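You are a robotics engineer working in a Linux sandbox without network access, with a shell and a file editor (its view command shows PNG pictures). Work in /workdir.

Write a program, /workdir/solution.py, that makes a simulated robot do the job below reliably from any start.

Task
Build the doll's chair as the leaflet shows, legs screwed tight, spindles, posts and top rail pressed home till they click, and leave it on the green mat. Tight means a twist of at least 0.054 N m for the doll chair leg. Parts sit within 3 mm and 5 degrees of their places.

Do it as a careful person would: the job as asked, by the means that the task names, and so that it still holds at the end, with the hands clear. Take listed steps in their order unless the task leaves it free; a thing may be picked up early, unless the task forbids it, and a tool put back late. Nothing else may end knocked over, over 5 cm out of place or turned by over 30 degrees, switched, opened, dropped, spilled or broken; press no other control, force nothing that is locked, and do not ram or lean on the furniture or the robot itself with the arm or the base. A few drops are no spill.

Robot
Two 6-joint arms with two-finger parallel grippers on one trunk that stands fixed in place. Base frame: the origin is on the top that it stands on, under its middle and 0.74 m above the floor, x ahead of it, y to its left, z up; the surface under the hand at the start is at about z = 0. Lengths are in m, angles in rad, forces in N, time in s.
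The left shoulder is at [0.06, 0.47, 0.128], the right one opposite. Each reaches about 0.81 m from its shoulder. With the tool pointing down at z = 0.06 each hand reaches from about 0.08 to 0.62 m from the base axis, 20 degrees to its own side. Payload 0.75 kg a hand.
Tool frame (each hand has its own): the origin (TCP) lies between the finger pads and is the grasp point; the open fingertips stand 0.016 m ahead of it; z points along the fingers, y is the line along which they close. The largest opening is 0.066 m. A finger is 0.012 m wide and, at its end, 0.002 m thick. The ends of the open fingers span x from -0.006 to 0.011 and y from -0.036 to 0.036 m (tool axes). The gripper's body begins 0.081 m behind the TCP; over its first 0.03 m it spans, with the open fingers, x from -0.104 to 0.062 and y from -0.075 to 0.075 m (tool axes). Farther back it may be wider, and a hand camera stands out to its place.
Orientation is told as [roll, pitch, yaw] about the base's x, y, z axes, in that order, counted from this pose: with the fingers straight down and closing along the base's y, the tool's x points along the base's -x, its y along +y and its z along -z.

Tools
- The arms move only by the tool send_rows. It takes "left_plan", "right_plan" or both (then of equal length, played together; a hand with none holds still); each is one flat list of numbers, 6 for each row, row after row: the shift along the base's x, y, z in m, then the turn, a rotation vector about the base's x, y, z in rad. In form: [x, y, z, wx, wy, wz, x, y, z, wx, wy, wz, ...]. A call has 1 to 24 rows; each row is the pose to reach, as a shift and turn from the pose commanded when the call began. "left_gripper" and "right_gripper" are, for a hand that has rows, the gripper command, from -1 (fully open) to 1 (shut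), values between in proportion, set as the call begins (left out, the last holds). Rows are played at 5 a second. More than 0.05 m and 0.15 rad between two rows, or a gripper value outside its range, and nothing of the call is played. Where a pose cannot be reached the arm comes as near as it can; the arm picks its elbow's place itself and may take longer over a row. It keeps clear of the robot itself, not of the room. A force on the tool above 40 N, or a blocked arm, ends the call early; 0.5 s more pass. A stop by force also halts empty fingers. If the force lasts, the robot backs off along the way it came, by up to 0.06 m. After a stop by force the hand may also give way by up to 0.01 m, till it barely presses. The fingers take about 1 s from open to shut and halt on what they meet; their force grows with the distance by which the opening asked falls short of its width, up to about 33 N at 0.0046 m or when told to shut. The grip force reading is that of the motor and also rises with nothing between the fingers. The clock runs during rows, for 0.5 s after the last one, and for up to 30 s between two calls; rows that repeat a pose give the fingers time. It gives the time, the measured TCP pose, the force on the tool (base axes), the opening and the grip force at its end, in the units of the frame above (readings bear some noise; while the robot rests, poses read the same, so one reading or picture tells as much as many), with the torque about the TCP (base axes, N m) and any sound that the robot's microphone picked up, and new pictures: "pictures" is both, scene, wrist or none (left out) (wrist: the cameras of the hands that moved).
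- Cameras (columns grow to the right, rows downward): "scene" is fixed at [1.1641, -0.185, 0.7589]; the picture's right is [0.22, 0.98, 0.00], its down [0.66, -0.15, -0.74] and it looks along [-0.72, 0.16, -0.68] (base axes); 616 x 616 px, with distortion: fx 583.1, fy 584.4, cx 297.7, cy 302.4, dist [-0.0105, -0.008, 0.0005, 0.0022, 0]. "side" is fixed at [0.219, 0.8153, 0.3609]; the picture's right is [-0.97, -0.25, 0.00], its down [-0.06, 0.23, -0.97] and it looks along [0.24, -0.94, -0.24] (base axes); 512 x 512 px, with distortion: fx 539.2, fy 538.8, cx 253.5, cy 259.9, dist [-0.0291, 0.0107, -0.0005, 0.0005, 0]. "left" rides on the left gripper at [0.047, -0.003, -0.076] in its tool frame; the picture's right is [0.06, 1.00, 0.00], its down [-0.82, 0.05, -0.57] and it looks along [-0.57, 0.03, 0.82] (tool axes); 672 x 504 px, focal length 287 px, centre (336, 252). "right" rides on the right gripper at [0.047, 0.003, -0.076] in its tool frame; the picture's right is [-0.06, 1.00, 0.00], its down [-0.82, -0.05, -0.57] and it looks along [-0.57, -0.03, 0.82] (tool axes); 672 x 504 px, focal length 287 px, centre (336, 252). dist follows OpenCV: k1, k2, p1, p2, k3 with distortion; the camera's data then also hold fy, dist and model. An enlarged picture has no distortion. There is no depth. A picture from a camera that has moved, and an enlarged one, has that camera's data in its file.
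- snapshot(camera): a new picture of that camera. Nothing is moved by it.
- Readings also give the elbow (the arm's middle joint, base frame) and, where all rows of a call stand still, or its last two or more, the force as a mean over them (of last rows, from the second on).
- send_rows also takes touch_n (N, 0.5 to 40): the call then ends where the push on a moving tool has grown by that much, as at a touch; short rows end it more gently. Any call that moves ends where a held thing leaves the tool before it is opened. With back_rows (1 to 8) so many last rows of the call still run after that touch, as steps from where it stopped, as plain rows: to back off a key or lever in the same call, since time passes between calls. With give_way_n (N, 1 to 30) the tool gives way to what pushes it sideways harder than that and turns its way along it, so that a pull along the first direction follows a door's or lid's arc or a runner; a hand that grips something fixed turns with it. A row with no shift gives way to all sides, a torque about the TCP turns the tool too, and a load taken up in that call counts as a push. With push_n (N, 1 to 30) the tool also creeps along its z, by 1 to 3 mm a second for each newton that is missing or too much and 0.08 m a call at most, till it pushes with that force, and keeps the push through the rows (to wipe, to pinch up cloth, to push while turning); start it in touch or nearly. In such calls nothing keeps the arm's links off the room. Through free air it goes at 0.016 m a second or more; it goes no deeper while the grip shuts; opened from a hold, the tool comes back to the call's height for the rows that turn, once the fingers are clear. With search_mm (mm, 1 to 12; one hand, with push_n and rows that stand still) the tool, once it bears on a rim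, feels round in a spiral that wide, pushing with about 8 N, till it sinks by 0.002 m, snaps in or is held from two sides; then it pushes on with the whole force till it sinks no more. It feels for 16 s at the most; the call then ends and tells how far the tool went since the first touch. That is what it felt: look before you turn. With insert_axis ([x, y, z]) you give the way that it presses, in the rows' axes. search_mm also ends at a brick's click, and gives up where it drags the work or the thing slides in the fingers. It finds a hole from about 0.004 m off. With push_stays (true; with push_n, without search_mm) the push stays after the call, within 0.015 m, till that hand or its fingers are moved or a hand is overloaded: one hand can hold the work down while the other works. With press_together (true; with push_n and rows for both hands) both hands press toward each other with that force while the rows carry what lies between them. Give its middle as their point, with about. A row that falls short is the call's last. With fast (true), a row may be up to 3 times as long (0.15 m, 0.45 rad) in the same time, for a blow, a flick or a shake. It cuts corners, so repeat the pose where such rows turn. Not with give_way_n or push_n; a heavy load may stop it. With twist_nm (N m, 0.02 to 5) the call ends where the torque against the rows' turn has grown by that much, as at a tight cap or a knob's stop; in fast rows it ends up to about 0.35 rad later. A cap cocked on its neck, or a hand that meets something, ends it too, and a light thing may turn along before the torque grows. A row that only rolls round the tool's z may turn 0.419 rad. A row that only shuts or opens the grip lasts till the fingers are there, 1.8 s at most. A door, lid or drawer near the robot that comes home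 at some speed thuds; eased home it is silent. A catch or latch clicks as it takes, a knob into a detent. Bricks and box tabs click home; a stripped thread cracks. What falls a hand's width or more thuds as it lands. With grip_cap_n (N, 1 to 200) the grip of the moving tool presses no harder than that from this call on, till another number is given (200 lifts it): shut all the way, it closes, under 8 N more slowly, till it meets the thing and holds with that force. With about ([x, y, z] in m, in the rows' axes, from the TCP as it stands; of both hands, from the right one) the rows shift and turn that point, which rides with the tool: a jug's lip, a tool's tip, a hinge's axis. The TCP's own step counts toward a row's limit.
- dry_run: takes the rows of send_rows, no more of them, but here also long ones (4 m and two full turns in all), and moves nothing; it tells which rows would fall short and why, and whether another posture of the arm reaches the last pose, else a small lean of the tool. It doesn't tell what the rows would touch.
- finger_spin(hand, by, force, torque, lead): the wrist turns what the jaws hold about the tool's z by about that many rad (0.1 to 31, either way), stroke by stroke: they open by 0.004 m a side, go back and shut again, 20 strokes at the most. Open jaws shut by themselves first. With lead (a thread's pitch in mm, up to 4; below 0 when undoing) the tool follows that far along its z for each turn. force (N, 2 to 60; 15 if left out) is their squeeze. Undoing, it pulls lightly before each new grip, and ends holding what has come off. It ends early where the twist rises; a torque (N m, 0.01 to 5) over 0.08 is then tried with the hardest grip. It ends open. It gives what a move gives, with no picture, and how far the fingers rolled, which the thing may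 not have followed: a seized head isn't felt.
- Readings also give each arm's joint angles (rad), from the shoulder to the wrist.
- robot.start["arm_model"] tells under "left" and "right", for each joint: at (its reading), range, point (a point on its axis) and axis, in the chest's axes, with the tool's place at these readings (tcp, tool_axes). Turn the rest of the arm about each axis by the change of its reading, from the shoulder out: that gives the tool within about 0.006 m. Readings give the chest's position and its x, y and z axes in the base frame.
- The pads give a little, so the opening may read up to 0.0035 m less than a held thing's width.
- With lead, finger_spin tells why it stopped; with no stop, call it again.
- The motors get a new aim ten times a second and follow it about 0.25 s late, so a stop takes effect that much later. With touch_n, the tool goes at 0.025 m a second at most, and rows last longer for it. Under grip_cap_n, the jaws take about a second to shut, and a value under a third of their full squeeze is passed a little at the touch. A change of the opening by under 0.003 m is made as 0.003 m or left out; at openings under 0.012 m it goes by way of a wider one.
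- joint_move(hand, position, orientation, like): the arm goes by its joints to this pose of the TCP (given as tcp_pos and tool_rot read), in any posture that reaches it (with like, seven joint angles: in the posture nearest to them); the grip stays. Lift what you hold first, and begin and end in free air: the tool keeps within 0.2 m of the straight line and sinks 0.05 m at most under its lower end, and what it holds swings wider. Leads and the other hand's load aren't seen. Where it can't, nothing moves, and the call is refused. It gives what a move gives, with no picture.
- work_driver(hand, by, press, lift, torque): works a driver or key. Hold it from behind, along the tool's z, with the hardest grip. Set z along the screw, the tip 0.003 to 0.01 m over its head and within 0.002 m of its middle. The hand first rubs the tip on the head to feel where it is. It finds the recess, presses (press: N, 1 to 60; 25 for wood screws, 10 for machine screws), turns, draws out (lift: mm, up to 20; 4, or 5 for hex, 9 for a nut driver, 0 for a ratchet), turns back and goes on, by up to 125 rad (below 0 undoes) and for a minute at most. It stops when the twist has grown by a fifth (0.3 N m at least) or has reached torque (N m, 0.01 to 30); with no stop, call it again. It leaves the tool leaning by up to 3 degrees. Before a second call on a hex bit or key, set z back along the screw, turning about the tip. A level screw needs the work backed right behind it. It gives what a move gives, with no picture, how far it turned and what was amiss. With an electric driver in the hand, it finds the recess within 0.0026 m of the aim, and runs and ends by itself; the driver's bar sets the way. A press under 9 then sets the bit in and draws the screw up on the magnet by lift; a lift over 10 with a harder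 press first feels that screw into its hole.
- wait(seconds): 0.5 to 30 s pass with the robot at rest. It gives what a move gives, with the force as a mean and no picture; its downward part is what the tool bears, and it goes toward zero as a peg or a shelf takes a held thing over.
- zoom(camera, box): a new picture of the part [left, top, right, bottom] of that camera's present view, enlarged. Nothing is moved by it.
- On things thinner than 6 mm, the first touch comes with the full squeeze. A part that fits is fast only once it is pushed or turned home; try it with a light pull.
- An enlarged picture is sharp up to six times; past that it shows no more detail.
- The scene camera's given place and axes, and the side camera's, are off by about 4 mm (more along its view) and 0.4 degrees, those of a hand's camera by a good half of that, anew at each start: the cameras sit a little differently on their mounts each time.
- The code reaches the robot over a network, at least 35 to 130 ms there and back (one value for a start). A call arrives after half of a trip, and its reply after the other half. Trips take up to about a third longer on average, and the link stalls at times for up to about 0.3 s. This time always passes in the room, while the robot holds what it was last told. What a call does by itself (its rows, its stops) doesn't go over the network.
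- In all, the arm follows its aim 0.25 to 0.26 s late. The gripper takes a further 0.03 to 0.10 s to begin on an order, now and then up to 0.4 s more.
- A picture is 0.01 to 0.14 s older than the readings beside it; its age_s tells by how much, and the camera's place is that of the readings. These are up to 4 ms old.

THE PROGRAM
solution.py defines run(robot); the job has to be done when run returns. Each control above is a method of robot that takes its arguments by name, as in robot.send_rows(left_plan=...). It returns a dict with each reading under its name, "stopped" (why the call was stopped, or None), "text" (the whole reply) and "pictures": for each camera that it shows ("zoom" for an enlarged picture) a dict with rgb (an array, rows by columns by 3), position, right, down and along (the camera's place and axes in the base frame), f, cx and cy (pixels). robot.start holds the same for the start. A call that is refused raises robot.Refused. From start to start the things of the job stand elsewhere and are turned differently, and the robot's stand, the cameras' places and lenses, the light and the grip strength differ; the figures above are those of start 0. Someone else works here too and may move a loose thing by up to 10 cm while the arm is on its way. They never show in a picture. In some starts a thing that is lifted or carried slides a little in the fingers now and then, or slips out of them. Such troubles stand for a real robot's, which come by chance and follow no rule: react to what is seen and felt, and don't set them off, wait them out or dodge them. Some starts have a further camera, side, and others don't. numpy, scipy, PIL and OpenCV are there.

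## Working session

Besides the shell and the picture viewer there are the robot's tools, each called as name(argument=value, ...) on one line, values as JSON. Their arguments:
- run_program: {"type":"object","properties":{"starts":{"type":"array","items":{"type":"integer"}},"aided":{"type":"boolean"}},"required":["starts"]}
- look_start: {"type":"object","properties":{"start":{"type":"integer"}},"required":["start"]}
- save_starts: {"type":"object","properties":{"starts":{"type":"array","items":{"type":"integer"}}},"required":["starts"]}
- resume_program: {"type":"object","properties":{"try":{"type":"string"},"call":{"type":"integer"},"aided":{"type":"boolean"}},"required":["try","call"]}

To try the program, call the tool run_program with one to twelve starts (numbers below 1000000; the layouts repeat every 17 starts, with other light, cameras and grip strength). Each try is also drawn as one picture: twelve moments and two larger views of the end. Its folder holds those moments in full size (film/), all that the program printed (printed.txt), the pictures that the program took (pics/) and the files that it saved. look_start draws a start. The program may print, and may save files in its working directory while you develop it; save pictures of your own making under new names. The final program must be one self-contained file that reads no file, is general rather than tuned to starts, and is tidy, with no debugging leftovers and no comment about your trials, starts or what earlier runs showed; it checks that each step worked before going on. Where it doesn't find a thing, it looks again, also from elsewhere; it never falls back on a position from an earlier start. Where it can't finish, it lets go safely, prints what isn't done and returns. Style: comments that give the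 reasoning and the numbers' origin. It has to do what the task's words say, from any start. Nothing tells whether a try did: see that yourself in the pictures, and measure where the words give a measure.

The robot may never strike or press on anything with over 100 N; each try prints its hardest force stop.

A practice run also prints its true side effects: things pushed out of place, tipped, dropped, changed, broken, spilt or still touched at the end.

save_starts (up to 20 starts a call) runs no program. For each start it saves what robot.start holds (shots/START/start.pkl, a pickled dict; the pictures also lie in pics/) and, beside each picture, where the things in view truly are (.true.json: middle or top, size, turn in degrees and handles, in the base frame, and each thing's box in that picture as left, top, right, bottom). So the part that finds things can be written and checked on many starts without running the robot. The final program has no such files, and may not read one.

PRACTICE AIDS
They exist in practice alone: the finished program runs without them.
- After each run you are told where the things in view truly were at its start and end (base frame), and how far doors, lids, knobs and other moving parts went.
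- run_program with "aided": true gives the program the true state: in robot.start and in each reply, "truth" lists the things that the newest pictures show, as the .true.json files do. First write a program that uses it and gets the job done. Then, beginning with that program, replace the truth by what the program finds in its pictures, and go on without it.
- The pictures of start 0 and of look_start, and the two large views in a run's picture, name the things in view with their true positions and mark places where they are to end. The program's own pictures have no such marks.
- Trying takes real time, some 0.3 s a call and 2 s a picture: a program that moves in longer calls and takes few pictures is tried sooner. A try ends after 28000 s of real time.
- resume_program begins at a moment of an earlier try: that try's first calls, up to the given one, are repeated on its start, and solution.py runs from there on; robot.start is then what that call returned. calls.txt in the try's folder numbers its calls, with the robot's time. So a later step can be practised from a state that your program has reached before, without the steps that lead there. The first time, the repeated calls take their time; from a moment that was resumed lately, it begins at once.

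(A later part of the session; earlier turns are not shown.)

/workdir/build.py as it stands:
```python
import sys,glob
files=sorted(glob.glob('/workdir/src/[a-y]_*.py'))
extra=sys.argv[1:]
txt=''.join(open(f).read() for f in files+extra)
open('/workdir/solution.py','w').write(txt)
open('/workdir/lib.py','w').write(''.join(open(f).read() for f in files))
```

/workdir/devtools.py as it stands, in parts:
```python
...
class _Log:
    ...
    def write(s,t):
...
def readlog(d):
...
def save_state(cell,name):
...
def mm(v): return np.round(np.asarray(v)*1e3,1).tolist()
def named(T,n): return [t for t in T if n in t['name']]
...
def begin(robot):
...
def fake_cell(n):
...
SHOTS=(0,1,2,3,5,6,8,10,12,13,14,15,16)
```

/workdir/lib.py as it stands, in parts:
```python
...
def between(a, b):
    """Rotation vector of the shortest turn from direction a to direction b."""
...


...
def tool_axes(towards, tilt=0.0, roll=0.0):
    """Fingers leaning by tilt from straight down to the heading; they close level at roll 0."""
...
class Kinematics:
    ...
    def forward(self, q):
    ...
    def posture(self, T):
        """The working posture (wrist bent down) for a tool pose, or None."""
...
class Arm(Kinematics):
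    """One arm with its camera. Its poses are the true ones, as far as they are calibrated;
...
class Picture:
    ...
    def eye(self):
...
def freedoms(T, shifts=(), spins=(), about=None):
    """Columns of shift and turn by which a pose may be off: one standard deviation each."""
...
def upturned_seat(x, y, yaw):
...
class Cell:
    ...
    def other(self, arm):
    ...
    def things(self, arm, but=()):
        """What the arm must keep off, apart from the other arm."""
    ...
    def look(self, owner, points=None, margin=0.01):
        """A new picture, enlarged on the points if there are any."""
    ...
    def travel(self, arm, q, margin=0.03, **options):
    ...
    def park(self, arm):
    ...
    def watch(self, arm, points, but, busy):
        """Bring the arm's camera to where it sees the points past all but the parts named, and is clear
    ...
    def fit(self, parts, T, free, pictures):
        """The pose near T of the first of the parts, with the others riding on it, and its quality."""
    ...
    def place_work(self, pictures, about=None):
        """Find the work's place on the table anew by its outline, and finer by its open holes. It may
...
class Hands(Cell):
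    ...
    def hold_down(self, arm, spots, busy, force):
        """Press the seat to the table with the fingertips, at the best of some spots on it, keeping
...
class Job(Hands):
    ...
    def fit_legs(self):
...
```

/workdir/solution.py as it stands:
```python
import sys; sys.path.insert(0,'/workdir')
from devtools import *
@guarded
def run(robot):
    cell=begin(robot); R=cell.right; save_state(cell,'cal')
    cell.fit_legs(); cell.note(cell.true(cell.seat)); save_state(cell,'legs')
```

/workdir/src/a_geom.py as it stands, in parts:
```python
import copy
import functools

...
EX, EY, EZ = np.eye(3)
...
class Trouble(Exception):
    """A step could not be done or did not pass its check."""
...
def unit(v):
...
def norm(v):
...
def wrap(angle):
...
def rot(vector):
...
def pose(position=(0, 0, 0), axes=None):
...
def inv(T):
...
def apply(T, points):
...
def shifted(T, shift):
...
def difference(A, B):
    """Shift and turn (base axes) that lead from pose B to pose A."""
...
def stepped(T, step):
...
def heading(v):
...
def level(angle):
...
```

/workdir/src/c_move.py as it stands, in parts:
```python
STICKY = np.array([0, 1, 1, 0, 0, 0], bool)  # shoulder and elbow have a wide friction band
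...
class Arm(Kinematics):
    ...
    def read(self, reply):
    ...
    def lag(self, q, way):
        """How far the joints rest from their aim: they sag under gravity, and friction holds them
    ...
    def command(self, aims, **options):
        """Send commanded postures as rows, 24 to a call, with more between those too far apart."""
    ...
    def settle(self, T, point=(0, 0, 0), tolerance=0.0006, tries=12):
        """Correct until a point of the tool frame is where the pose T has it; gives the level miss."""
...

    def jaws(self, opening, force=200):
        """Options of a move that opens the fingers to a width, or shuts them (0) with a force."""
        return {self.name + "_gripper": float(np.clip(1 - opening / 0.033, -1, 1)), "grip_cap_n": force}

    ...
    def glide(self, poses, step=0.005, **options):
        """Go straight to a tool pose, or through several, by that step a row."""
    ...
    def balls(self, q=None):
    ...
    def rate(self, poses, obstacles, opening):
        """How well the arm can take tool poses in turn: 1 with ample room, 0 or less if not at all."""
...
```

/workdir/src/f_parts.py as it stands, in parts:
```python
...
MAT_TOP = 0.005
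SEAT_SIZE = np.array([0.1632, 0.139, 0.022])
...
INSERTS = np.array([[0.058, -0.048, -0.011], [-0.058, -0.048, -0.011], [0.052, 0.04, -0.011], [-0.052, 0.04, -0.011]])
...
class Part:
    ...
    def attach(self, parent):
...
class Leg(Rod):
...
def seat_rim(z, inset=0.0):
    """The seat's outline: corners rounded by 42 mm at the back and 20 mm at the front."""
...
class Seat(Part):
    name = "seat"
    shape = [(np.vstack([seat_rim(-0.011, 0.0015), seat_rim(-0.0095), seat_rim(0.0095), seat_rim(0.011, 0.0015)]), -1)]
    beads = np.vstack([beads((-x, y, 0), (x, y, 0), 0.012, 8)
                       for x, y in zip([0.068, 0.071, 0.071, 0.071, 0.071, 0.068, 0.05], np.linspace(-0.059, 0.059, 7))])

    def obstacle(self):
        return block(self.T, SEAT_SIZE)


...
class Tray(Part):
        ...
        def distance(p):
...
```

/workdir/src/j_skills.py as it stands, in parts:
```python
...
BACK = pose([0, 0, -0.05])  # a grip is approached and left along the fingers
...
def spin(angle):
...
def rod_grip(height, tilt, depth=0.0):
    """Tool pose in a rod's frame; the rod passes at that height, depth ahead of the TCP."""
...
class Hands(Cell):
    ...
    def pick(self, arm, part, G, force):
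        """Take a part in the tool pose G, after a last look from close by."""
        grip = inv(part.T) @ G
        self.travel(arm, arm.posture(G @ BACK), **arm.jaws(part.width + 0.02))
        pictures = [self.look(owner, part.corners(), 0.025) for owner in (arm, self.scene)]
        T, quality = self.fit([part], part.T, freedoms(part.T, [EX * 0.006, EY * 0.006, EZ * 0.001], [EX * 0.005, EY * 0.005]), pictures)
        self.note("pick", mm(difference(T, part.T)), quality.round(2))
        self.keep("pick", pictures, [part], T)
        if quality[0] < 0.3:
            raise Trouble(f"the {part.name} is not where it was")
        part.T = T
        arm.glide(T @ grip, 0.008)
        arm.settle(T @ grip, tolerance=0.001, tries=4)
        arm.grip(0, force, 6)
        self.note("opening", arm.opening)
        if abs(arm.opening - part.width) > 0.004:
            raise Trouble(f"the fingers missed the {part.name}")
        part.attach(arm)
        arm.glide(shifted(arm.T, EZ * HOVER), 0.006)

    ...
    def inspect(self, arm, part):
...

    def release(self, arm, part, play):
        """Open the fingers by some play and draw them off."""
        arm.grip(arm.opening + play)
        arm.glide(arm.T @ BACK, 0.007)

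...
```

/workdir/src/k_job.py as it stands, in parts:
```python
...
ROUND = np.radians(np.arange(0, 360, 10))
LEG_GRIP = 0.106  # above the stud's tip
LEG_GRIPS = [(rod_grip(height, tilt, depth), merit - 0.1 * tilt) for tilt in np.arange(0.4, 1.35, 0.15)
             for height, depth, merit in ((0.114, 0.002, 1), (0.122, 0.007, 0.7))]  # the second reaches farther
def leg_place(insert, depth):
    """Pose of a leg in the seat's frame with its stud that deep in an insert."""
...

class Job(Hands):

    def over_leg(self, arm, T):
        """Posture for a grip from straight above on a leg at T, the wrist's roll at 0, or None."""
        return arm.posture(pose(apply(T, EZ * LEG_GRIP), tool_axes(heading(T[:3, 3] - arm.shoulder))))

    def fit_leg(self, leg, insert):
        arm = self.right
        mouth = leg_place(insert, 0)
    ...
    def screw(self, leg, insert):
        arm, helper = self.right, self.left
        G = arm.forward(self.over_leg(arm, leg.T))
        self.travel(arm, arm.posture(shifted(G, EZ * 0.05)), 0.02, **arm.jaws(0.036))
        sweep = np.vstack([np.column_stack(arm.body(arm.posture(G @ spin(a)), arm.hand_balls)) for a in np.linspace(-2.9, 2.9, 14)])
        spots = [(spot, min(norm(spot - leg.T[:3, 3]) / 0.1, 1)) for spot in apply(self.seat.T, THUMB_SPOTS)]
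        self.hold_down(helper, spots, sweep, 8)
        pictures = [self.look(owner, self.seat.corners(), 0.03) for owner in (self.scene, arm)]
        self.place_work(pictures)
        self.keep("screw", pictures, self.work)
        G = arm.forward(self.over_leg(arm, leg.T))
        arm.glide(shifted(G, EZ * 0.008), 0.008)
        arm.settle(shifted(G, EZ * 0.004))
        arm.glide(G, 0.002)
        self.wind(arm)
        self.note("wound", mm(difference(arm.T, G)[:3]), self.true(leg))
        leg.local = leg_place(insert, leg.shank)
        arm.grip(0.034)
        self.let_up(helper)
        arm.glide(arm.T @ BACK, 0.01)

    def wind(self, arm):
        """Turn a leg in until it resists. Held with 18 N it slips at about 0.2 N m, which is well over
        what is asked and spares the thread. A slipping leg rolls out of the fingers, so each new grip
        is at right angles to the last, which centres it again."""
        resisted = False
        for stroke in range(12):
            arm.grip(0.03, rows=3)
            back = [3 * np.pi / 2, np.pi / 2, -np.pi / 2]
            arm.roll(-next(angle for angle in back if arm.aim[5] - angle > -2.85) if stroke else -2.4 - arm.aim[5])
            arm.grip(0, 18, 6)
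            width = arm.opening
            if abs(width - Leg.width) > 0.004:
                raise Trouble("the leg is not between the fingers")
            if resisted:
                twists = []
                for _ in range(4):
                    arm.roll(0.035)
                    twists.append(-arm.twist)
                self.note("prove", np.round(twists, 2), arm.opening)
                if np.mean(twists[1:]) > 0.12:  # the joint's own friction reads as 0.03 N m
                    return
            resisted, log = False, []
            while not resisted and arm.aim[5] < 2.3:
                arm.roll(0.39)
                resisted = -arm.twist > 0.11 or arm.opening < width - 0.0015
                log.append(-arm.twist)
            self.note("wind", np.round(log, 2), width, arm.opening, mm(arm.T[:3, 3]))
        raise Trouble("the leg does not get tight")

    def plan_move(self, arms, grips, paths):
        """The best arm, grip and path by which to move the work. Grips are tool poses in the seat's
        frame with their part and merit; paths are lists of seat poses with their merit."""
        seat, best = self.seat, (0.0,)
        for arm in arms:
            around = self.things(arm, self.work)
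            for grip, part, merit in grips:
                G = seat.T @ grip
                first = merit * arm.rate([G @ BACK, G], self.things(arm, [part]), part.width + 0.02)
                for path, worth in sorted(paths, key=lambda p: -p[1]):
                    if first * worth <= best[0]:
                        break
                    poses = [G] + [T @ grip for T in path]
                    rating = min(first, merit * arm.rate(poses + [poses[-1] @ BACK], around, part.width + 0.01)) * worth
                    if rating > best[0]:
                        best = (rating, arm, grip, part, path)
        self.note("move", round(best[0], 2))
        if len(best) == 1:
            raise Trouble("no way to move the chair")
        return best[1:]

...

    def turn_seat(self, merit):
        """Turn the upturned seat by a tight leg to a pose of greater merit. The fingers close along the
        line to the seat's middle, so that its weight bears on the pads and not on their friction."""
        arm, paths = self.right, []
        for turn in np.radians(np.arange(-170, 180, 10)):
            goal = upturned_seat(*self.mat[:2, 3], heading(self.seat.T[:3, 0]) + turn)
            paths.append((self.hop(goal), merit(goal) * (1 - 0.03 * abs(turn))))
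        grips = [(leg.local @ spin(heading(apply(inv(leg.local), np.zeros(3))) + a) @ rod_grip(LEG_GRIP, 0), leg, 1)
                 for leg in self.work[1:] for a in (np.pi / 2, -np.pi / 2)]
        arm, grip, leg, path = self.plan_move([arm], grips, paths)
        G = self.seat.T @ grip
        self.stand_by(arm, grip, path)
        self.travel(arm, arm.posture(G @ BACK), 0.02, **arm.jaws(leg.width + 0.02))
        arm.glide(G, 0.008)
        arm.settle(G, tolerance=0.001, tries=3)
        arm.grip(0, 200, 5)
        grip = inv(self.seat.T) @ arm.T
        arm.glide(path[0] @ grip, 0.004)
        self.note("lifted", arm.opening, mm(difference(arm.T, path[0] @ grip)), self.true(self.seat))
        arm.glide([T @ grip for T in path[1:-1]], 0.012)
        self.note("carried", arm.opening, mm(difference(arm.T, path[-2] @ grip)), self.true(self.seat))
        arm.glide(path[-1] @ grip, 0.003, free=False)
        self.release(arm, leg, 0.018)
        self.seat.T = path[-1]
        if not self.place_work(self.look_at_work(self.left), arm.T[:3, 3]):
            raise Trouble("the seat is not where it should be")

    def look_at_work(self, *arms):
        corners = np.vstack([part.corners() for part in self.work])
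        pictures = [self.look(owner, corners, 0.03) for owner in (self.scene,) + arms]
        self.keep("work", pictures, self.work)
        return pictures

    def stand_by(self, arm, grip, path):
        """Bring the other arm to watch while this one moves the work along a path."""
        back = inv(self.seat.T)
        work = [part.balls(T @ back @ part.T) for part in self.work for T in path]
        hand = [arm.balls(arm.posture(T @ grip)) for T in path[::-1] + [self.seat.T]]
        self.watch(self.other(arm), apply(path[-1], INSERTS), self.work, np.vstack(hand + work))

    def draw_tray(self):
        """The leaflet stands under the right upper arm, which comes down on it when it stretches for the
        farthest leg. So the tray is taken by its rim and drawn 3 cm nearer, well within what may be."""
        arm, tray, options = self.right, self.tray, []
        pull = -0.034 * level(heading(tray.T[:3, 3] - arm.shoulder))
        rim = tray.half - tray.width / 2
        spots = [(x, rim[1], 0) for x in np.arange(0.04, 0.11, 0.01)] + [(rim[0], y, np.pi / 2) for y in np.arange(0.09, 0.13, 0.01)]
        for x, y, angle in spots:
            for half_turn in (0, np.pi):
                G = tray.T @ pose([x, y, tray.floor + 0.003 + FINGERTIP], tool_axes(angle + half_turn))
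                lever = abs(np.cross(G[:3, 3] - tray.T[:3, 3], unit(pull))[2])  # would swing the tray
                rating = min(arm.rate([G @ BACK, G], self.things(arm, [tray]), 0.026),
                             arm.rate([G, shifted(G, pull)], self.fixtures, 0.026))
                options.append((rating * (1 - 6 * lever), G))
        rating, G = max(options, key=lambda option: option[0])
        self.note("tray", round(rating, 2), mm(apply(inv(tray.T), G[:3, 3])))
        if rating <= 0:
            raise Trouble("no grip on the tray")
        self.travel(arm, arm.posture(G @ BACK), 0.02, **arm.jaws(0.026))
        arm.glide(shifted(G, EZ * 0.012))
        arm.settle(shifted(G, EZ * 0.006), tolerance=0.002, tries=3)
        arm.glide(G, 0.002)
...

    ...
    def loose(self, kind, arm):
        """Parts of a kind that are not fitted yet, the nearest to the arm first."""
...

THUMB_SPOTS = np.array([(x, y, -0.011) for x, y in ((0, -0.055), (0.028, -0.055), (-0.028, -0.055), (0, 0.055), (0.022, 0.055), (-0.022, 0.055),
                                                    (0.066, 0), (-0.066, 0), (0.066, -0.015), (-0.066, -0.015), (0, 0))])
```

```bash
cd /workdir && python3 - <<'EOF'
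s=open('src/c_move.py').read()
s=s.replace('''    def jaws(self, opening''','''    def relax(self):
        """Aim at the middle of the friction bands: from their edges the joints creep by up to 10 mm."""
        middle = (self.lag(self.q, np.ones(6)) + self.lag(self.q, -np.ones(6))) / 2
        self.command([np.where(STICKY, self.q - middle, self.aim)])

    def jaws(self, opening''')
open('src/c_move.py','w').write(s)

s=open('src/f_parts.py').read()
s=s.replace('''    name = "seat"
''','''    name, width = "seat", SEAT_SIZE[2]
''')
open('src/f_parts.py','w').write(s)

s=open('src/j_skills.py').read()
s=s.replace('''        arm.settle(T @ grip, tolerance=0.001, tries=4)
        arm.grip(0, force, 6)''','''        arm.settle(T @ grip, tolerance=0.001, tries=4)
        arm.relax()
        arm.grip(0, force, 6)''')
s=s.replace("if quality[0] < 0.3:","if quality.mean() < 0.4:")
open('src/j_skills.py','w').write(s)

s=open('src/k_job.py').read()
s=s.replace('''        arm.glide(shifted(G, EZ * 0.008), 0.008)
        arm.settle(shifted(G, EZ * 0.004))
        arm.glide(G, 0.002)
        self.wind(arm)''','''        arm.glide(G, 0.008)
        arm.settle(G, tolerance=0.001)
        arm.relax()
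        self.wind(arm)''')
s=s.replace('''        arm.glide(G, 0.002)
        arm.grip(0, 20, 6)
''','''        arm.glide(shifted(G, -EZ * 0.005), 0.002, free=False)  # till a fingertip rests on the tray's floor
        arm.relax()
        arm.grip(0, 20, 6)
        if abs(arm.opening - tray.width) > 0.003:
            raise Trouble("the fingers missed the tray's rim")
''')
a=s.index('    def plan_move('); b=s.index('    def draw_tray(')
s=s[:a]+s[b:]
s=s.replace('class Job(Hands):','class Job(Mover):')
s=s.replace('''LEG_GRIP = 0.106  # above the stud's tip
''','')
s+='''
'''
s=s.replace('''

THUMB_SPOTS =''','''
    def turn_seat(self, merit):
        """Turn the upturned seat to a pose of greater merit."""
        poses = [(upturned_seat(*self.mat[:2, 3], heading(self.seat.T[:3, 0]) + turn), turn) for turn in wrap(ROUND)]
        move = self.plan_move([self.right], self.leg_grips(), [(T, merit(T) * (1 - 0.03 * abs(turn))) for T, turn in poses])
        if move is None:
            raise Trouble("no way to turn the seat")
        self.stand_by(move)
        self.take_work(move)
        self.carry_work(move)
        self.set_down(move)

    def standing(self):
        """Poses in which the chair may stand on the mat, with their merit."""
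        return [(pose([*self.mat[:2, 3], MAT_TOP + STOOL_HEIGHT - SEAT_SIZE[2] / 2], rot(EZ * (np.pi / 2 + off))), 1 - 0.3 * abs(off))
                for off in np.radians([0, -15, 15])]

    def stand_up(self):
        """No one grip can turn the stool over, as the hand would end inside the table. So the right hand
        holds it up by a leg, and the left takes it by the seat's edge and rolls it over."""
        seat, now, best = self.seat, self.seat.T, (0.0,)
        nearer = -level(heading(self.mat[:3, 3] - self.right.shoulder))
        poses = [shifted(upturned_seat(*self.mat[:2, 3], yaw), nearer * shift + EZ * 0.125)
                 for yaw in np.radians(np.arange(0, 360, 15)) for shift in (0, 0.04)]
        lifts = [self.plan_move([self.right], self.leg_grips(), [(T, 1)]) for T in poses]
        for lift in sorted(filter(None, lifts), key=lambda move: -move.rating):
            seat.T = lift.path[-1]
            roll = lift.rating > best[0] and self.plan_move([self.left], self.edge_grips(), self.standing(), best[0])
            if roll:
                best = (min(lift.rating, roll.rating), lift, roll)
        seat.T = now
        self.note("flip", round(best[0], 2))
        if len(best) == 1:
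            raise Trouble("no way to turn the stool over")
        _, lift, roll = best
        self.stand_by(lift)
        self.take_work(lift)
        self.carry_work(lift)
        self.take_work(roll)
        self.release(self.right, lift.part, 0.018)
        self.park(self.right)
        self.carry_work(roll)
        self.set_down(roll)


THUMB_SPOTS =''')
open('src/k_job.py','w').write(s)
open('src/j_work.py','w').write('''

# ---------------------------------------------------------------- moving the work

LEG_GRIP = 0.106  # above the stud's tip
STOOL_HEIGHT = SEAT_SIZE[2] + Leg.length - Leg.shank
WIDE_BACK = pose([0, 0, -0.07])
Move = collections.namedtuple("Move", "rating arm grip part path")  # the grip is a tool pose in the seat's frame


class Mover(Hands):
    """Carries the seat with all that is fitted to it. It is lifted: sliding it round takes more twist
    than a grip on a leg can give."""

    def leg_grips(self):
        """The fingers close along the line to the seat's middle, so that its weight bears on the pads and
        not on their friction."""
        return [(leg.local @ spin(heading(inv(leg.local)[:3, 3]) + angle) @ rod_grip(LEG_GRIP, 0), leg)
                for leg in self.work if isinstance(leg, Leg) for angle in (np.pi / 2, -np.pi / 2)]

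    def edge_grips(self):
        """The fingers lie 45 mm deep on the seat's faces and point at its middle."""
        ways = [level(angle) for angle in np.radians(np.arange(0, 360, 15))]
        return [(pose(out * ((seat_rim(0) @ out).max() - 0.03), np.c_[np.cross(out, face), face, -out]), self.seat)
                for out in ways for face in (EZ, -EZ)]

    def hops(self, goal, around):
        """Paths of the seat, 25 mm clear of the mat, to over a goal, each with a rating of its room."""
        start, back = self.seat.T, inv(self.seat.T)
        load = np.vstack([part.balls(back @ part.T) for part in self.work])
        step = difference(goal, start)
        for whole_turn in (0, 2 * np.pi)[:1 + (norm(step[3:]) > 2.5)]:
            path, room = [], 1.0
            for share in np.linspace(0, 1, 13):
                T = stepped(start, share * (step - whole_turn * np.r_[0, 0, 0, unit(step[3:])]))
                path.append(shifted(T, EZ * max(MAT_TOP + 0.025 - np.min(apply(T, load[:, :3])[:, 2] - load[:, 3]), 0)))
                room = min(room, *((distance(apply(path[-1], load[:, :3])) - load[:, 3]).min() / 0.02 for distance in around))
            yield path + [goal], room

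    def plan_move(self, arms, grips, goals, least=0.0):
        """The best way to bring the seat to one of the goals (poses with their merit), or None."""
        best, hops = None, {}
        for arm in arms:
            around = self.things(arm, self.work)
            for grip, part in grips:
                G, opening = self.seat.T @ grip, part.width + 0.022
                first = arm.rate([G @ WIDE_BACK, G], self.things(arm, [part]), opening)
                for index, (goal, merit) in sorted(enumerate(goals), key=lambda g: -g[1][1]):
                    if first * merit <= least:
                        break
                    ends = min(first, arm.rate([goal @ grip, goal @ grip @ WIDE_BACK], around, opening))
                    if ends * merit <= least:
                        continue
                    hops[index] = hops.get(index) or list(self.hops(goal, around))
                    for path, room in hops[index]:
                        rating = merit * min(ends, room, arm.rate([G] + [T @ grip for T in path], around, part.width))
                        if rating > least:
                            least, best = rating, Move(rating, arm, grip, part, path)
        return best

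    def stand_by(self, move):
        """Bring the other arm to watch while one makes a move."""
        back = inv(self.seat.T)
        work = [part.balls(T @ back @ part.T) for part in self.work for T in move.path]
        hand = [move.arm.balls(move.arm.posture(T @ move.grip)) for T in move.path[::-1] + [self.seat.T]]
        self.watch(self.other(move.arm), apply(move.path[-1], INSERTS), self.work, np.vstack(hand + work))

    def look_at_work(self, *arms):
        corners = np.vstack([part.corners() for part in self.work])
        pictures = [self.look(owner, corners, 0.03) for owner in (self.scene,) + arms]
        self.keep("work", pictures, self.work)
        return pictures

    def take_work(self, move):
        arm, seat = move.arm, self.seat
        self.travel(arm, arm.posture(seat.T @ move.grip @ WIDE_BACK), 0.02, **arm.jaws(move.part.width + 0.022))
        pictures = self.look_at_work(arm)
        if seat.parent is None:
            found = self.place_work(pictures)
        else:
            T, quality = self.fit(self.work, seat.T, freedoms(seat.T, np.eye(3) * 0.005, np.eye(3) * 0.04), pictures)
            self.note("aloft", mm(difference(T, seat.T)), quality.round(2), self.true(seat))
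            seat.T, found = T, quality.mean() > 0.38
            self.keep("aloft", pictures, self.work)
        if not found:
            raise Trouble("the seat is not where it was")
        arm.glide(seat.T @ move.grip, 0.008)
        arm.settle(seat.T @ move.grip, tolerance=0.001, tries=4)
        arm.relax()
        arm.grip(0, 200, 6)
        self.note("taken", arm.opening, mm(difference(arm.T, seat.T @ move.grip)))
        if abs(arm.opening - move.part.width) > 0.004:
            raise Trouble(f"the fingers missed the {move.part.name}")
        seat.attach(arm)

    def carry_work(self, move):
        arm, grip = move.arm, inv(self.seat.local)
        arm.glide(move.path[0] @ grip, 0.004)
        arm.glide([T @ grip for T in move.path[1:-1]], 0.012)
        self.note("carried", arm.opening, mm(difference(arm.T, move.path[-2] @ grip)), mm(self.seat.T[:3, 3]), self.true(self.seat))
        if abs(arm.opening - move.part.width) > 0.004:
            raise Trouble("the work slipped out of the fingers")

    def set_down(self, move):
        arm, seat = move.arm, self.seat
        arm.glide(shifted(move.path[-1] @ inv(seat.local), -EZ * 0.002), 0.003, free=False)
        arm.relax()
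        seat.parent, seat.local = None, move.path[-1]
        self.release(arm, move.part, 0.022, WIDE_BACK)
        if not self.place_work(self.look_at_work(self.other(arm)), arm.T[:3, 3]):
            raise Trouble("the seat is not where it should be")
''')
s=open('src/j_skills.py').read()
s=s.replace('''    def release(self, arm, part, play):''','''    def release(self, arm, part, play, back=BACK):''').replace("arm.glide(arm.T @ BACK, 0.007)","arm.glide(arm.T @ back, 0.007)")
open('src/j_skills.py','w').write(s)
s=open('src/a_geom.py').read()
s=s.replace('import copy\n','import collections\nimport copy\n')
open('src/a_geom.py','w').write(s)
EOF
python3 build.py && cat >> devtools.py <<'EOF'
def fake_stool(n,yaw=None):
    c=fake_cell(n)
    for leg,i in zip(c.loose(Leg,c.right),INSERTS): leg.parent,leg.local=c.seat,leg_place(i,leg.shank)
    if yaw is not None: c.seat.T=upturned_seat(*c.mat[:2,3],yaw)
    return c
EOF
cat > t2.py <<'EOF'
from devtools import *
import time,sys
class Stop(Exception): pass
def sb(s,move):
    import inspect
    f=inspect.currentframe().f_back.f_locals; l,r=f['lift'],f['roll']
    h=lambda T: round(np.degrees(heading((T@r.grip)[:3,2])))
    print('lift %.2f roll %.2f'%(l.rating,r.rating),'head',h(l.path[-1]),h(r.path[-1]),'mid z',np.round((r.path[6]@r.grip)[:3,2],2),'back',round(np.degrees(heading(r.path[-1][:3,1]))),end=' '); raise Stop
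Job.stand_by=sb; Job.note=lambda *a:None
rng=np.random.default_rng(0)
for n in SHOTS:
    c=fake_stool(n,rng.uniform(0,6.28)); t=time.time(); print(n,end=' ')
    try: c.stand_up()
    except (Stop,Trouble) as e: print(e,'%.1fs'%(time.time()-t))
EOF
python3 t2.py
```

```text
0 lift 0.65 roll 0.78 head -105 -15 mid z [ 0.35 -0.61 -0.71] back 165  1.0s
1 lift 0.71 roll 0.68 head -105 -120 mid z [-0.38 -0.92 -0.13] back 165  1.8s
2 lift 0.59 roll 0.68 head -120 -90 mid z [-0.25 -0.93 -0.26] back 180  0.9s
3 no way to turn the stool over 0.7s
5 lift 0.67 roll 0.66 head -120 -105 mid z [-0.38 -0.92 -0.13] back 165  2.6s
6 no way to turn the stool over 0.3s
8 lift 0.58 roll 0.67 head -90 -15 mid z [ 0.48 -0.63 -0.61] back 165  0.7s
10 no way to turn the stool over 0.3s
12 lift 0.64 roll 0.64 head -90 -15 mid z [ 0.48 -0.63 -0.61] back 165  0.9s
13 no way to turn the stool over 0.3s
14 lift 0.57 roll 0.54 head -30 0 mid z [ 0.93 -0.25 -0.26] back 180  0.8s
15 lift 0.69 roll 0.63 head -30 -105 mid z [ 0.3  -0.73 -0.61] back 180  2.1s
16 lift 0.56 roll 0.37 head -30 0 mid z [ 0.93 -0.25 -0.26] back 165  1.2s
```

```bash
cd /workdir && python3 - <<'EOF'
s=open('src/j_work.py').read()
s=s.replace('''@ rod_grip(LEG_GRIP, 0), leg)
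                for leg in self.work if isinstance(leg, Leg) for angle in (np.pi / 2, -np.pi / 2)]''','''@ rod_grip(LEG_GRIP, tilt), leg, 1 - abs(tilt))
                for tilt in (0, 0.3, -0.3) for leg in self.work if isinstance(leg, Leg) for angle in (np.pi / 2, -np.pi / 2)]''')
s=s.replace("face, -out]), self.seat)","face, -out]), self.seat, 1)")
s=s.replace('''            for grip, part in grips:''','''            for grip, part, firm in grips:''')
s=s.replace('''                for index, (goal, merit) in sorted(enumerate(goals), key=lambda g: -g[1][1]):
                    if''','''                for index, (goal, worth) in sorted(enumerate(goals), key=lambda g: -g[1][1]):
                    merit = firm * worth
                    if''')
open('src/j_work.py','w').write(s)
s=open('src/k_job.py').read()
s=s.replace('''nearer * shift + EZ * 0.125)
                 for yaw in np.radians(np.arange(0, 360, 15)) for shift in (0, 0.04)]''','''nearer * shift + EZ * height)
                 for yaw in np.radians(np.arange(0, 360, 15)) for shift in (0, 0.03, 0.06) for height in (0.1, 0.13)]''')
open('src/k_job.py','w').write(s)
EOF
python3 build.py; sed -i 's/^for n in SHOTS:/for n in SHOTS*3:/' t2.py; python3 t2.py | sort -n | cut -c1-100
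```

```text
0 lift 0.70 roll 0.79 head -90 -105 mid z [-0.13 -0.98 -0.13] back 180  6.2s
0 lift 0.71 roll 0.79 head -90 -105 mid z [-0.13 -0.98 -0.13] back 180  6.5s
0 lift 0.82 roll 0.81 head -105 -15 mid z [ 0.35 -0.61 -0.71] back 180  6.4s
1 lift 0.51 roll 0.58 head -30 -105 mid z [ 0.3  -0.73 -0.61] back 180  9.0s
1 lift 0.70 roll 0.71 head -120 -105 mid z [-0.38 -0.92 -0.13] back 165  8.8s
1 lift 0.73 roll 0.68 head -105 -120 mid z [-0.38 -0.92 -0.13] back 165  8.0s
2 lift 0.70 roll 0.68 head -120 -90 mid z [-0.25 -0.93 -0.26] back 180  7.3s
2 lift 0.70 roll 0.68 head -120 -90 mid z [-0.25 -0.93 -0.26] back 180  8.9s
2 lift 0.83 roll 0.75 head -105 -15 mid z [ 0.35 -0.61 -0.71] back 165  6.2s
3 lift 0.70 roll 0.82 head -90 -105 mid z [-0.13 -0.98 -0.13] back 180  6.3s
3 lift 0.72 roll 0.51 head -120 -90 mid z [-0.25 -0.93 -0.26] back 180  6.1s
3 lift 0.79 roll 0.84 head -105 -15 mid z [ 0.35 -0.61 -0.71] back 180  5.0s
5 lift 0.69 roll 0.55 head -120 -105 mid z [-0.38 -0.92 -0.13] back 180  10.3s
5 lift 0.70 roll 0.59 head -105 -120 mid z [-0.38 -0.92 -0.13] back 165  10.7s
5 lift 0.70 roll 0.67 head -120 -105 mid z [-0.38 -0.92 -0.13] back 165  10.9s
6 lift 0.61 roll 0.53 head -120 -90 mid z [-0.25 -0.93 -0.26] back 180  4.9s
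6 lift 0.70 roll 0.82 head -90 -105 mid z [-0.13 -0.98 -0.13] back 180  4.5s
6 lift 0.78 roll 0.82 head -90 0 mid z [ 0.5  -0.5  -0.71] back 180  3.2s
8 lift 0.70 roll 0.81 head -105 -90 mid z [-0.13 -0.98 -0.13] back 180  4.8s
8 lift 0.76 roll 0.73 head -105 -15 mid z [ 0.35 -0.61 -0.71] back 180  4.7s
8 lift 0.76 roll 0.73 head -105 -15 mid z [ 0.35 -0.61 -0.71] back 180  5.5s
10 lift 0.67 roll 0.59 head -90 0 mid z [ 0.5  -0.5  -0.71] back 180  6.3s
10 lift 0.69 roll 0.59 head -90 0 mid z [ 0.5  -0.5  -0.71] back 180  5.6s
10 lift 0.70 roll 0.57 head -90 -105 mid z [-0.13 -0.98 -0.13] back 180  6.1s
12 lift 0.80 roll 0.78 head -105 -15 mid z [ 0.35 -0.61 -0.71] back 180  5.7s
12 lift 0.80 roll 0.78 head -105 -15 mid z [ 0.35 -0.61 -0.71] back 180  6.5s
12 lift 0.84 roll 0.76 head -90 -105 mid z [-0.13 -0.98 -0.13] back 180  4.5s
13 lift 0.59 roll 0.40 head -105 -90 mid z [-0.13 -0.98 -0.13] back -165  6.0s
13 lift 0.70 roll 0.73 head -90 -15 mid z [ 0.48 -0.63 -0.61] back 180  6.0s
13 lift 0.70 roll 0.74 head -90 -15 mid z [ 0.48 -0.63 -0.61] back 180  4.8s
14 lift 0.80 roll 0.88 head -105 -15 mid z [ 0.35 -0.61 -0.71] back 180  4.7s
14 lift 0.80 roll 0.88 head -105 -15 mid z [ 0.35 -0.61 -0.71] back 180  5.6s
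14 lift 0.81 roll 0.54 head -30 0 mid z [ 0.93 -0.25 -0.26] back 180  8.3s
15 lift 0.62 roll 0.63 head -105 -15 mid z [ 0.35 -0.61 -0.71] back 180  10.3s
15 lift 0.76 roll 0.76 head -105 -15 mid z [ 0.35 -0.61 -0.71] back 165  9.3s
15 lift 0.80 roll 0.69 head -30 -105 mid z [ 0.3  -0.73 -0.61] back 180  9.3s
16 lift 0.62 roll 0.80 head -90 -105 mid z [-0.13 -0.98 -0.13] back 180  6.7s
16 lift 0.66 roll 0.67 head -105 -90 mid z [-0.13 -0.98 -0.13] back -165  6.8s
16 lift 0.83 roll 0.80 head -90 -105 mid z [-0.13 -0.98 -0.13] back 180  6.3s
```

```bash
cd /workdir
cat > e2.py <<'EOF'
import sys; sys.path.insert(0,'/workdir')
from devtools import *
@guarded
def run(robot):
    cell=begin(robot); R=cell.right; save_state(cell,'cal')
    cell.fit_legs(); cell.note(cell.true(cell.seat)); save_state(cell,'legs')
    cell.stand_up(); cell.note(mm(cell.seat.T[:3,3]),cell.true(cell.seat)); save_state(cell,'up')
EOF
python3 build.py && cp e2.py solution.py && python3 -c "import lib"
```

```text
(no output)
```

run_program(starts=[3,10], aided=true)

```text
start 3: the program ran to its end; ended at 860 s after 556 calls; force stops 0; side effects: doll seat is still touched; doll leg0 is still touched; picture: runs/023_start3/film.png
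truly, at the start (base frame, m): green mat top [0.435, -0.071, 0.005], turned -62.0 degrees; doll chair seat middle [0.435, -0.071, 0.016], turned -62.0 degrees; doll chair leg middle [0.753, -0.268, 0.074], turned 136.0 degrees; doll chair leg middle [0.688, -0.205, 0.074], turned 136.0 degrees; doll chair leg middle [0.701, -0.322, 0.074], turned 136.0 degrees; doll chair leg middle [0.636, -0.259, 0.074], turned 136.0 degrees; corner post middle [0.247, 0.079, 0.069], turned 128.0 degrees; thin spindle middle [0.328, 0.122, 0.069], turned 128.0 degrees; thin spindle middle [0.297, 0.162, 0.069], turned 128.0 degrees; thin spindle middle [0.211, 0.127, 0.069], turned 128.0 degrees; thin spindle middle [0.267, 0.202, 0.069], turned 128.0 degrees; thin spindle middle [0.236, 0.241, 0.069], turned 128.0 degrees; corner post middle [0.174, 0.175, 0.069], turned 128.0 degrees; top rail middle [0.579, -0.38, 0.021], turned 124.0 degrees; leaflet middle [0.165, -0.247, 0.133], turned 126.0 degrees; green mat middle [0.435, -0.071, 0.003], turned -62.0 degrees
truly, at the end (base frame, m): green mat top [0.436, -0.071, 0.005], turned -62.0 degrees; doll chair seat middle [0.429, -0.072, 0.016], turned 51.0 degrees; doll chair leg middle [0.427, -0.137, 0.088], turned 66.0 degrees; doll chair leg middle [0.355, -0.086, 0.086], turned 77.0 degrees; doll chair leg middle [0.429, 0.004, 0.086], turned -64.0 degrees; doll chair leg middle [0.493, -0.057, 0.086], turned -153.0 degrees; corner post middle [0.247, 0.079, 0.069], turned 128.0 degrees; thin spindle middle [0.328, 0.122, 0.069], turned 128.0 degrees; thin spindle middle [0.297, 0.162, 0.069], turned 128.0 degrees; thin spindle middle [0.211, 0.127, 0.069], turned 128.0 degrees; thin spindle middle [0.267, 0.202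, 0.069], turned 128.0 degrees; thin spindle middle [0.236, 0.241, 0.069], turned 128.0 degrees; corner post middle [0.174, 0.175, 0.069], turned 128.0 degrees; top rail middle [0.547, -0.392, 0.021], turned 124.0 degrees; green mat middle [0.436, -0.071, 0.003], turned -62.0 degrees; leg tray middle [0.628, -0.308, 0.008], turned 136.0 degrees
state cal after call 53 t 127.3
FAIL Trouble('the leg is not between the fingers') ['run:6', 'fit_legs:1508', 'screw:1417', 'wind:1436']

start 10: the program ran to its end; ended at 141 s after 62 calls; force stops 0; side effects: none; picture: runs/023_start10/film.png
truly, at the start (base frame, m): green mat top [0.485, -0.085, 0.005], turned -157.0 degrees; doll chair seat middle [0.485, -0.085, 0.016], turned -157.0 degrees; doll chair leg middle [0.776, -0.278, 0.074], turned 145.0 degrees; doll chair leg middle [0.702, -0.227, 0.074], turned 145.0 degrees; doll chair leg middle [0.734, -0.34, 0.074], turned 145.0 degrees; doll chair leg middle [0.66, -0.288, 0.074], turned 145.0 degrees; corner post middle [0.293, 0.046, 0.069], turned 135.0 degrees; thin spindle middle [0.368, 0.099, 0.069], turned 135.0 degrees; thin spindle middle [0.332, 0.134, 0.069], turned 135.0 degrees; thin spindle middle [0.251, 0.088, 0.069], turned 135.0 degrees; thin spindle middle [0.297, 0.17, 0.069], turned 135.0 degrees; thin spindle middle [0.262, 0.205, 0.069], turned 135.0 degrees; corner post middle [0.209, 0.131, 0.069], turned 135.0 degrees; top rail middle [0.632, -0.381, 0.021], turned 122.0 degrees; leaflet middle [0.226, -0.294, 0.133], turned 137.0 degrees; spindle tray middle [0.265, 0.102, 0.008], turned 135.0 degrees
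truly, at the end (base frame, m): green mat top [0.485, -0.085, 0.005], turned -157.0 degrees; doll chair seat middle [0.485, -0.085, 0.016], turned -157.0 degrees; doll chair leg middle [0.777, -0.278, 0.074], turned 145.0 degrees; doll chair leg middle [0.703, -0.227, 0.074], turned 145.0 degrees; doll chair leg middle [0.734, -0.34, 0.074], turned 145.0 degrees; doll chair leg middle [0.66, -0.288, 0.074], turned 145.0 degrees; corner post middle [0.293, 0.046, 0.069], turned 135.0 degrees; thin spindle middle [0.368, 0.099, 0.069], turned 135.0 degrees; thin spindle middle [0.332, 0.134, 0.069], turned 135.0 degrees; thin spindle middle [0.251, 0.088, 0.069], turned 135.0 degrees; thin spindle middle [0.297, 0.17, 0.069], turned 135.0 degrees; thin spindle middle [0.262, 0.205, 0.069], turned 135.0 degrees; corner post middle [0.209, 0.131, 0.069], turned 135.0 degrees; top rail middle [0.633, -0.381, 0.021], turned 122.0 degrees; leg tray middle [0.691, -0.322, 0.008], turned 145.0 degrees; green mat middle [0.485, -0.085, 0.003], turned -157.0 degrees
state cal after call 55 t 122.3
FAIL Trouble("the fingers missed the tray's rim") ['run:6', 'fit_legs:1499', 'draw_tray:1478']
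```

```bash
cd /workdir && grep -E "wind|wound|prove|>>|taken|carried" runs/023_start3/notes.txt | cut -c1-150 | tail -22; tail -12 runs/023_start3/notes.txt | cut -c1-150; cat > t1.py <<'EOF'
from devtools import *
L=readlog('023_start10'); cell=pickle.load(open('runs/023_start10/cal.pkl','rb')); R=cell.right
for i in range(55,len(L)):
    n,k,r,_=L[i]
    if n!='send_rows': continue
    R.read(r); print(i,mm(apply(inv(cell.tray.T),R.T[:3,3])),R.opening,r['right_grasp_force'],r['right_contact_force'],[t for t in named(r['truth'],'leg tray')][:1] if i==60 else '')
EOF
python3 t1.py | cut -c1-400; ls runs/023_start10/film
```

```text
[200 347s] carried 0.016 [0.2, 0.4, -1.9, -1.9, -0.6, 2.8] [435.3, -70.6, 40.1] ([0.428, -0.064, 0.038], -128.0, 177, [0.023, 0.052])
[257 428s] wind [-0.    0.    0.05  0.05 -0.   -0.01 -0.    0.02  0.    0.04  0.01  0.03  0.01] 0.0166 0.0166 [435.4, -138.4, 128.3]
[272 446s] wind [-0.01  0.04  0.03  0.   -0.01  0.03 -0.01  0.    0.04  0.02  0.04 -0.01] 0.0166 0.0166 [434.9, -137.2, 129.0]
[287 463s] wind [ 0.02 -0.   -0.02 -0.    0.01  0.01  0.02  0.02  0.01  0.01  0.04  0.  ] 0.0163 0.0163 [434.3, -135.9, 129.3]
[302 481s] wind [ 0.03  0.03 -0.    0.01  0.06  0.01  0.03  0.01  0.04 -0.01  0.09  0.09] 0.016 0.0154 [432.5, -133.1, 129.2]
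[306 489s] wind [0.07] 0.0136 0.012 [440.0, -144.7, 131.0]
[313 498s] prove [0.23 0.25 0.23 0.18] 0.0162
[314 498s] wound [-2.4, 2.1, 2.6] ([0.429, -0.139, 0.086], 117.0, 180, [0.02, 0.152])
[327 523s] taken 0.0157 [-0.7, -0.2, 2.0, 1.9, 0.7, -2.2]
[331 534s] carried 0.0157 [-1.3, 0.3, 1.6, 1.8, -1.9, 2.5] [434.0, -70.4, 43.7] ([0.429, -0.074, 0.042], 132.0, 179, [0.029, 0.055])
[398 633s] wind [-0.03  0.02  0.02  0.04 -0.   -0.    0.01  0.01  0.   -0.    0.03  0.01  0.04] 0.0162 0.016 [436.7, -143.1, 130.5]
[413 650s] wind [ 0.    0.   -0.01  0.   -0.01 -0.03  0.04 -0.01  0.03  0.01  0.    0.  ] 0.0158 0.0158 [437.1, -144.3, 130.0]
[428 668s] wind [0.01 0.   0.02 0.   0.   0.04 0.03 0.   0.   0.01 0.04 0.01] 0.0158 0.0158 [436.6, -143.8, 130.3]
[443 685s] wind [ 0.01  0.01  0.01 -0.01  0.05  0.01 -0.    0.06  0.01  0.01  0.09  0.19] 0.0158 0.0166 [434.9, -141.2, 130.8]
[450 696s] prove [0.19 0.06 0.12 0.09] 0.0149
[451 698s] wind [0.01] 0.0157 0.0131 [440.3, -150.2, 130.5]
[458 707s] prove [0.19 0.2  0.2  0.22] 0.0163
[459 707s] wound [-1.0, 2.3, 3.6] ([0.432, -0.145, 0.086], 157.0, 180, [0.02, 0.152])
[472 734s] taken 0.0157 [0.3, 0.2, -0.4, 4.1, -2.8, 0.1]
[476 742s] carried 0.0157 [-0.4, -0.6, -0.8, -1.6, -0.5, -1.4] [434.7, -71.9, 41.2] ([0.431, -0.073, 0.04], 52.0, 179, [0.027, 0.053])
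[538 835s] wind [ 0.06  0.01  0.04 -0.    0.01  0.01  0.02  0.04  0.02  0.02  0.01  0.02  0.01] 0.016 0.016 [433.8, -132.8, 130.1]
[553 853s] wind [0.07 0.06 0.07 0.03 0.   0.02 0.06 0.   0.05 0.04 0.03 0.02] 0.015 0.0147 [432.2, -129.5, 130.1]
[498 779s] held [0.3, -0.7, 0.9, -2.8, -10.4, -21.9] [0.64 0.64 0.43]
[507 793s] enter [0.5, 3.6] [1.1, 1.3, -3.6]
[509 793s] work [0.2, -0.4, 0.0, 0.0, 0.0, 6.7] 0.66 0
[509 793s] discs 0 [0.0, 0.0, 0.0]
[510 793s] held [-0.2, -1.8, -0.3, -20.2, 4.0, -14.0] [0.5  0.68 0.31]
[510 793s] entered [0.1, -0.2, -3.9]
[513 803s] hold 0.6 [475.4, -18.1, 27.0]
[517 813s] held down [-0.1, -1.0, 0.9]
[519 813s] work [-0.1, 0.4, 0.0, 0.0, 0.0, 7.8] 0.63 0
[519 813s] discs 0 [0.0, 0.0, 0.0]
[538 835s] wind [ 0.06  0.01  0.04 -0.    0.01  0.01  0.02  0.04  0.02  0.02  0.01  0.02  0.01] 0.016 0.016 [433.8, -132.8, 130.1]
[553 853s] wind [0.07 0.06 0.07 0.03 0.   0.02 0.06 0.   0.05 0.04 0.03 0.02] 0.015 0.0147 [432.2, -129.5, 130.1]
56 [181.8, 49.0, 123.9] 0.0259 0.1 [-1.1, -0.5, 1.3] 
57 [124.4, 130.6, 72.9] 0.0259 0.1 [1.1, 0.5, 2.6] 
58 [121.7, 129.3, 37.7] 0.0259 0.0 [1.5, 0.6, 2.1] 
59 [123.4, 131.3, 30.4] 0.0259 0.0 [-2.7, -1.2, 0.6] 
60 [123.2, 131.1, 29.3] 0.025 0.0 [-11.4, -2.6, 17.5] [{'name': 'leg tray', 'centre': [0.691, -0.322, 0.008], 'size': [0.25, 0.29, 0.015], 'yaw': 145.0, 'tilt': 0, 'foot_top_z': [0.0, 0.015]}]
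61 [120.6, 128.7, 29.3] 0.0259 0.1 [-2.0, -1.2, -1.5] 
62 [119.8, 128.0, 30.4] 0.0 25.4 [-1.6, -0.6, -0.6] 
00_0s.png
01_15s.png
02_21s.png
03_38s.png
04_50s.png
05_62s.png
06_71s.png
07_85s.png
08_101s.png
09_118s.png
10_128s.png
11_141s.png
```

```bash
cd /workdir && python3 - <<'EOF'
s=open('src/k_job.py').read()
a=s.index('    def wind(self, arm):'); b=s.index('    def draw_tray(')
s=s[:a]+'''    def wind(self, arm, spot):
        """Turn a leg in, with the TCP at that spot, until it resists. Held with 18 N it slips at about
        0.2 N m, which is well over what is asked and spares the thread. The seat shifts a little as the
        leg turns; shut fingers tell where it is along one line, so each grip is at right angles to the
        last."""
        def felt():
            return spot + arm.T[:3, 1] * ((arm.T[:3, 3] - spot) @ arm.T[:3, 1])

        resisted = False
        for _ in range(12):
            arm.settle(pose(spot, rot(between(arm.T[:3, 2], -EZ)) @ arm.T[:3, :3]), tolerance=0.001, tries=4)
            arm.relax()
            arm.grip(0, 18, 6)
            width, spot = arm.opening, felt()
            if abs(width - Leg.width) > 0.005:
                raise Trouble("the leg is not between the fingers")
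            if resisted:
                twists = []
                for _ in range(4):
                    arm.roll(0.035)
                    twists.append(-arm.twist)
                self.note("prove", np.round(twists, 2), arm.opening)
                if np.mean(twists[1:]) > 0.12:  # the joint's own friction reads as 0.03 N m
                    return
            resisted, log = False, []
            while not resisted and arm.aim[5] < 2.3:
                arm.roll(0.39)
                resisted = -arm.twist > 0.11 or arm.opening < width - 0.0015
                log.append(-arm.twist)
            spot = felt()
            self.note("wind", np.round(log, 2), width, arm.opening, mm(arm.T[:3, 3]), mm(spot))
            arm.grip(0.034, rows=3)
            arm.roll(-np.pi * next(half for half in (1.5, 0.5, -0.5) if arm.aim[5] - half * np.pi > -2.85))
        raise Trouble("the leg does not get tight")

'''+s[b:]
s=s.replace('''        G = arm.forward(self.over_leg(arm, leg.T))
        arm.glide(G, 0.008)
        arm.settle(G, tolerance=0.001)
        arm.relax()
        self.wind(arm)''','''        G = arm.forward(self.over_leg(arm, leg.T))
        arm.glide(G, 0.008)
        self.wind(arm, G[:3, 3])''')
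s=s.replace('''the wrist's roll at 0, or None."""
        return arm.posture(pose(apply(T, EZ * LEG_GRIP), tool_axes(heading(T[:3, 3] - arm.shoulder))))''','''the wrist rolled back, or None."""
        return arm.posture(pose(apply(T, EZ * LEG_GRIP), tool_axes(heading(T[:3, 3] - arm.shoulder), roll=-2.4)))''')
s=s.replace("arm.posture(G @ spin(a)), arm.hand_balls)) for a in np.linspace(-2.9, 2.9, 14)])","np.r_[arm.posture(G)[:5], roll], arm.hand_balls)) for roll in np.linspace(-2.9, 2.9, 14)])")
s=s.replace("self.hold_down(helper, spots, sweep, 8)","self.hold_down(helper, spots, sweep, 10)")
s=s.replace("np.arange(0.04, 0.11, 0.01)] + [(rim[0], y, np.pi / 2) for y in np.arange(0.09, 0.13, 0.01)]","np.arange(0.03, 0.1, 0.01)] + [(rim[0], y, np.pi / 2) for y in np.arange(0.075, 0.12, 0.01)]")
open('src/k_job.py','w').write(s)
EOF
python3 build.py && cp e2.py solution.py && cat > t2.py <<'EOF'
from devtools import *
class Stop(Exception): pass
def tr(s,*a,**k): raise Stop
Job.travel=tr; Job.note=lambda s,*a:print(*a)
for n in SHOTS:
    c=fake_cell(n); print(n,end=' ')
    try: c.draw_tray()
    except (Stop,Trouble) as e: print(e,end='')
EOF
python3 t2.py
```

```text
0 tray 0.89 [70.0, 142.5, 25.0]
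1 tray 0.91 [122.5, 115.0, 25.0]
2 tray 0.99 [70.0, 142.5, 25.0]
3 tray 0.99 [80.0, 142.5, 25.0]
5 tray 0.99 [50.0, 142.5, 25.0]
6 tray 0.99 [60.0, 142.5, 25.0]
8 tray 0.96 [100.0, 142.5, 25.0]
10 tray 0.91 [122.5, 115.0, 25.0]
12 tray 0.8 [122.5, 115.0, 25.0]
13 tray 0.89 [90.0, 142.5, 25.0]
14 tray 0.98 [90.0, 142.5, 25.0]
15 tray 0.83 [70.0, 142.5, 25.0]
16 tray 0.76 [122.5, 115.0, 25.0]
```

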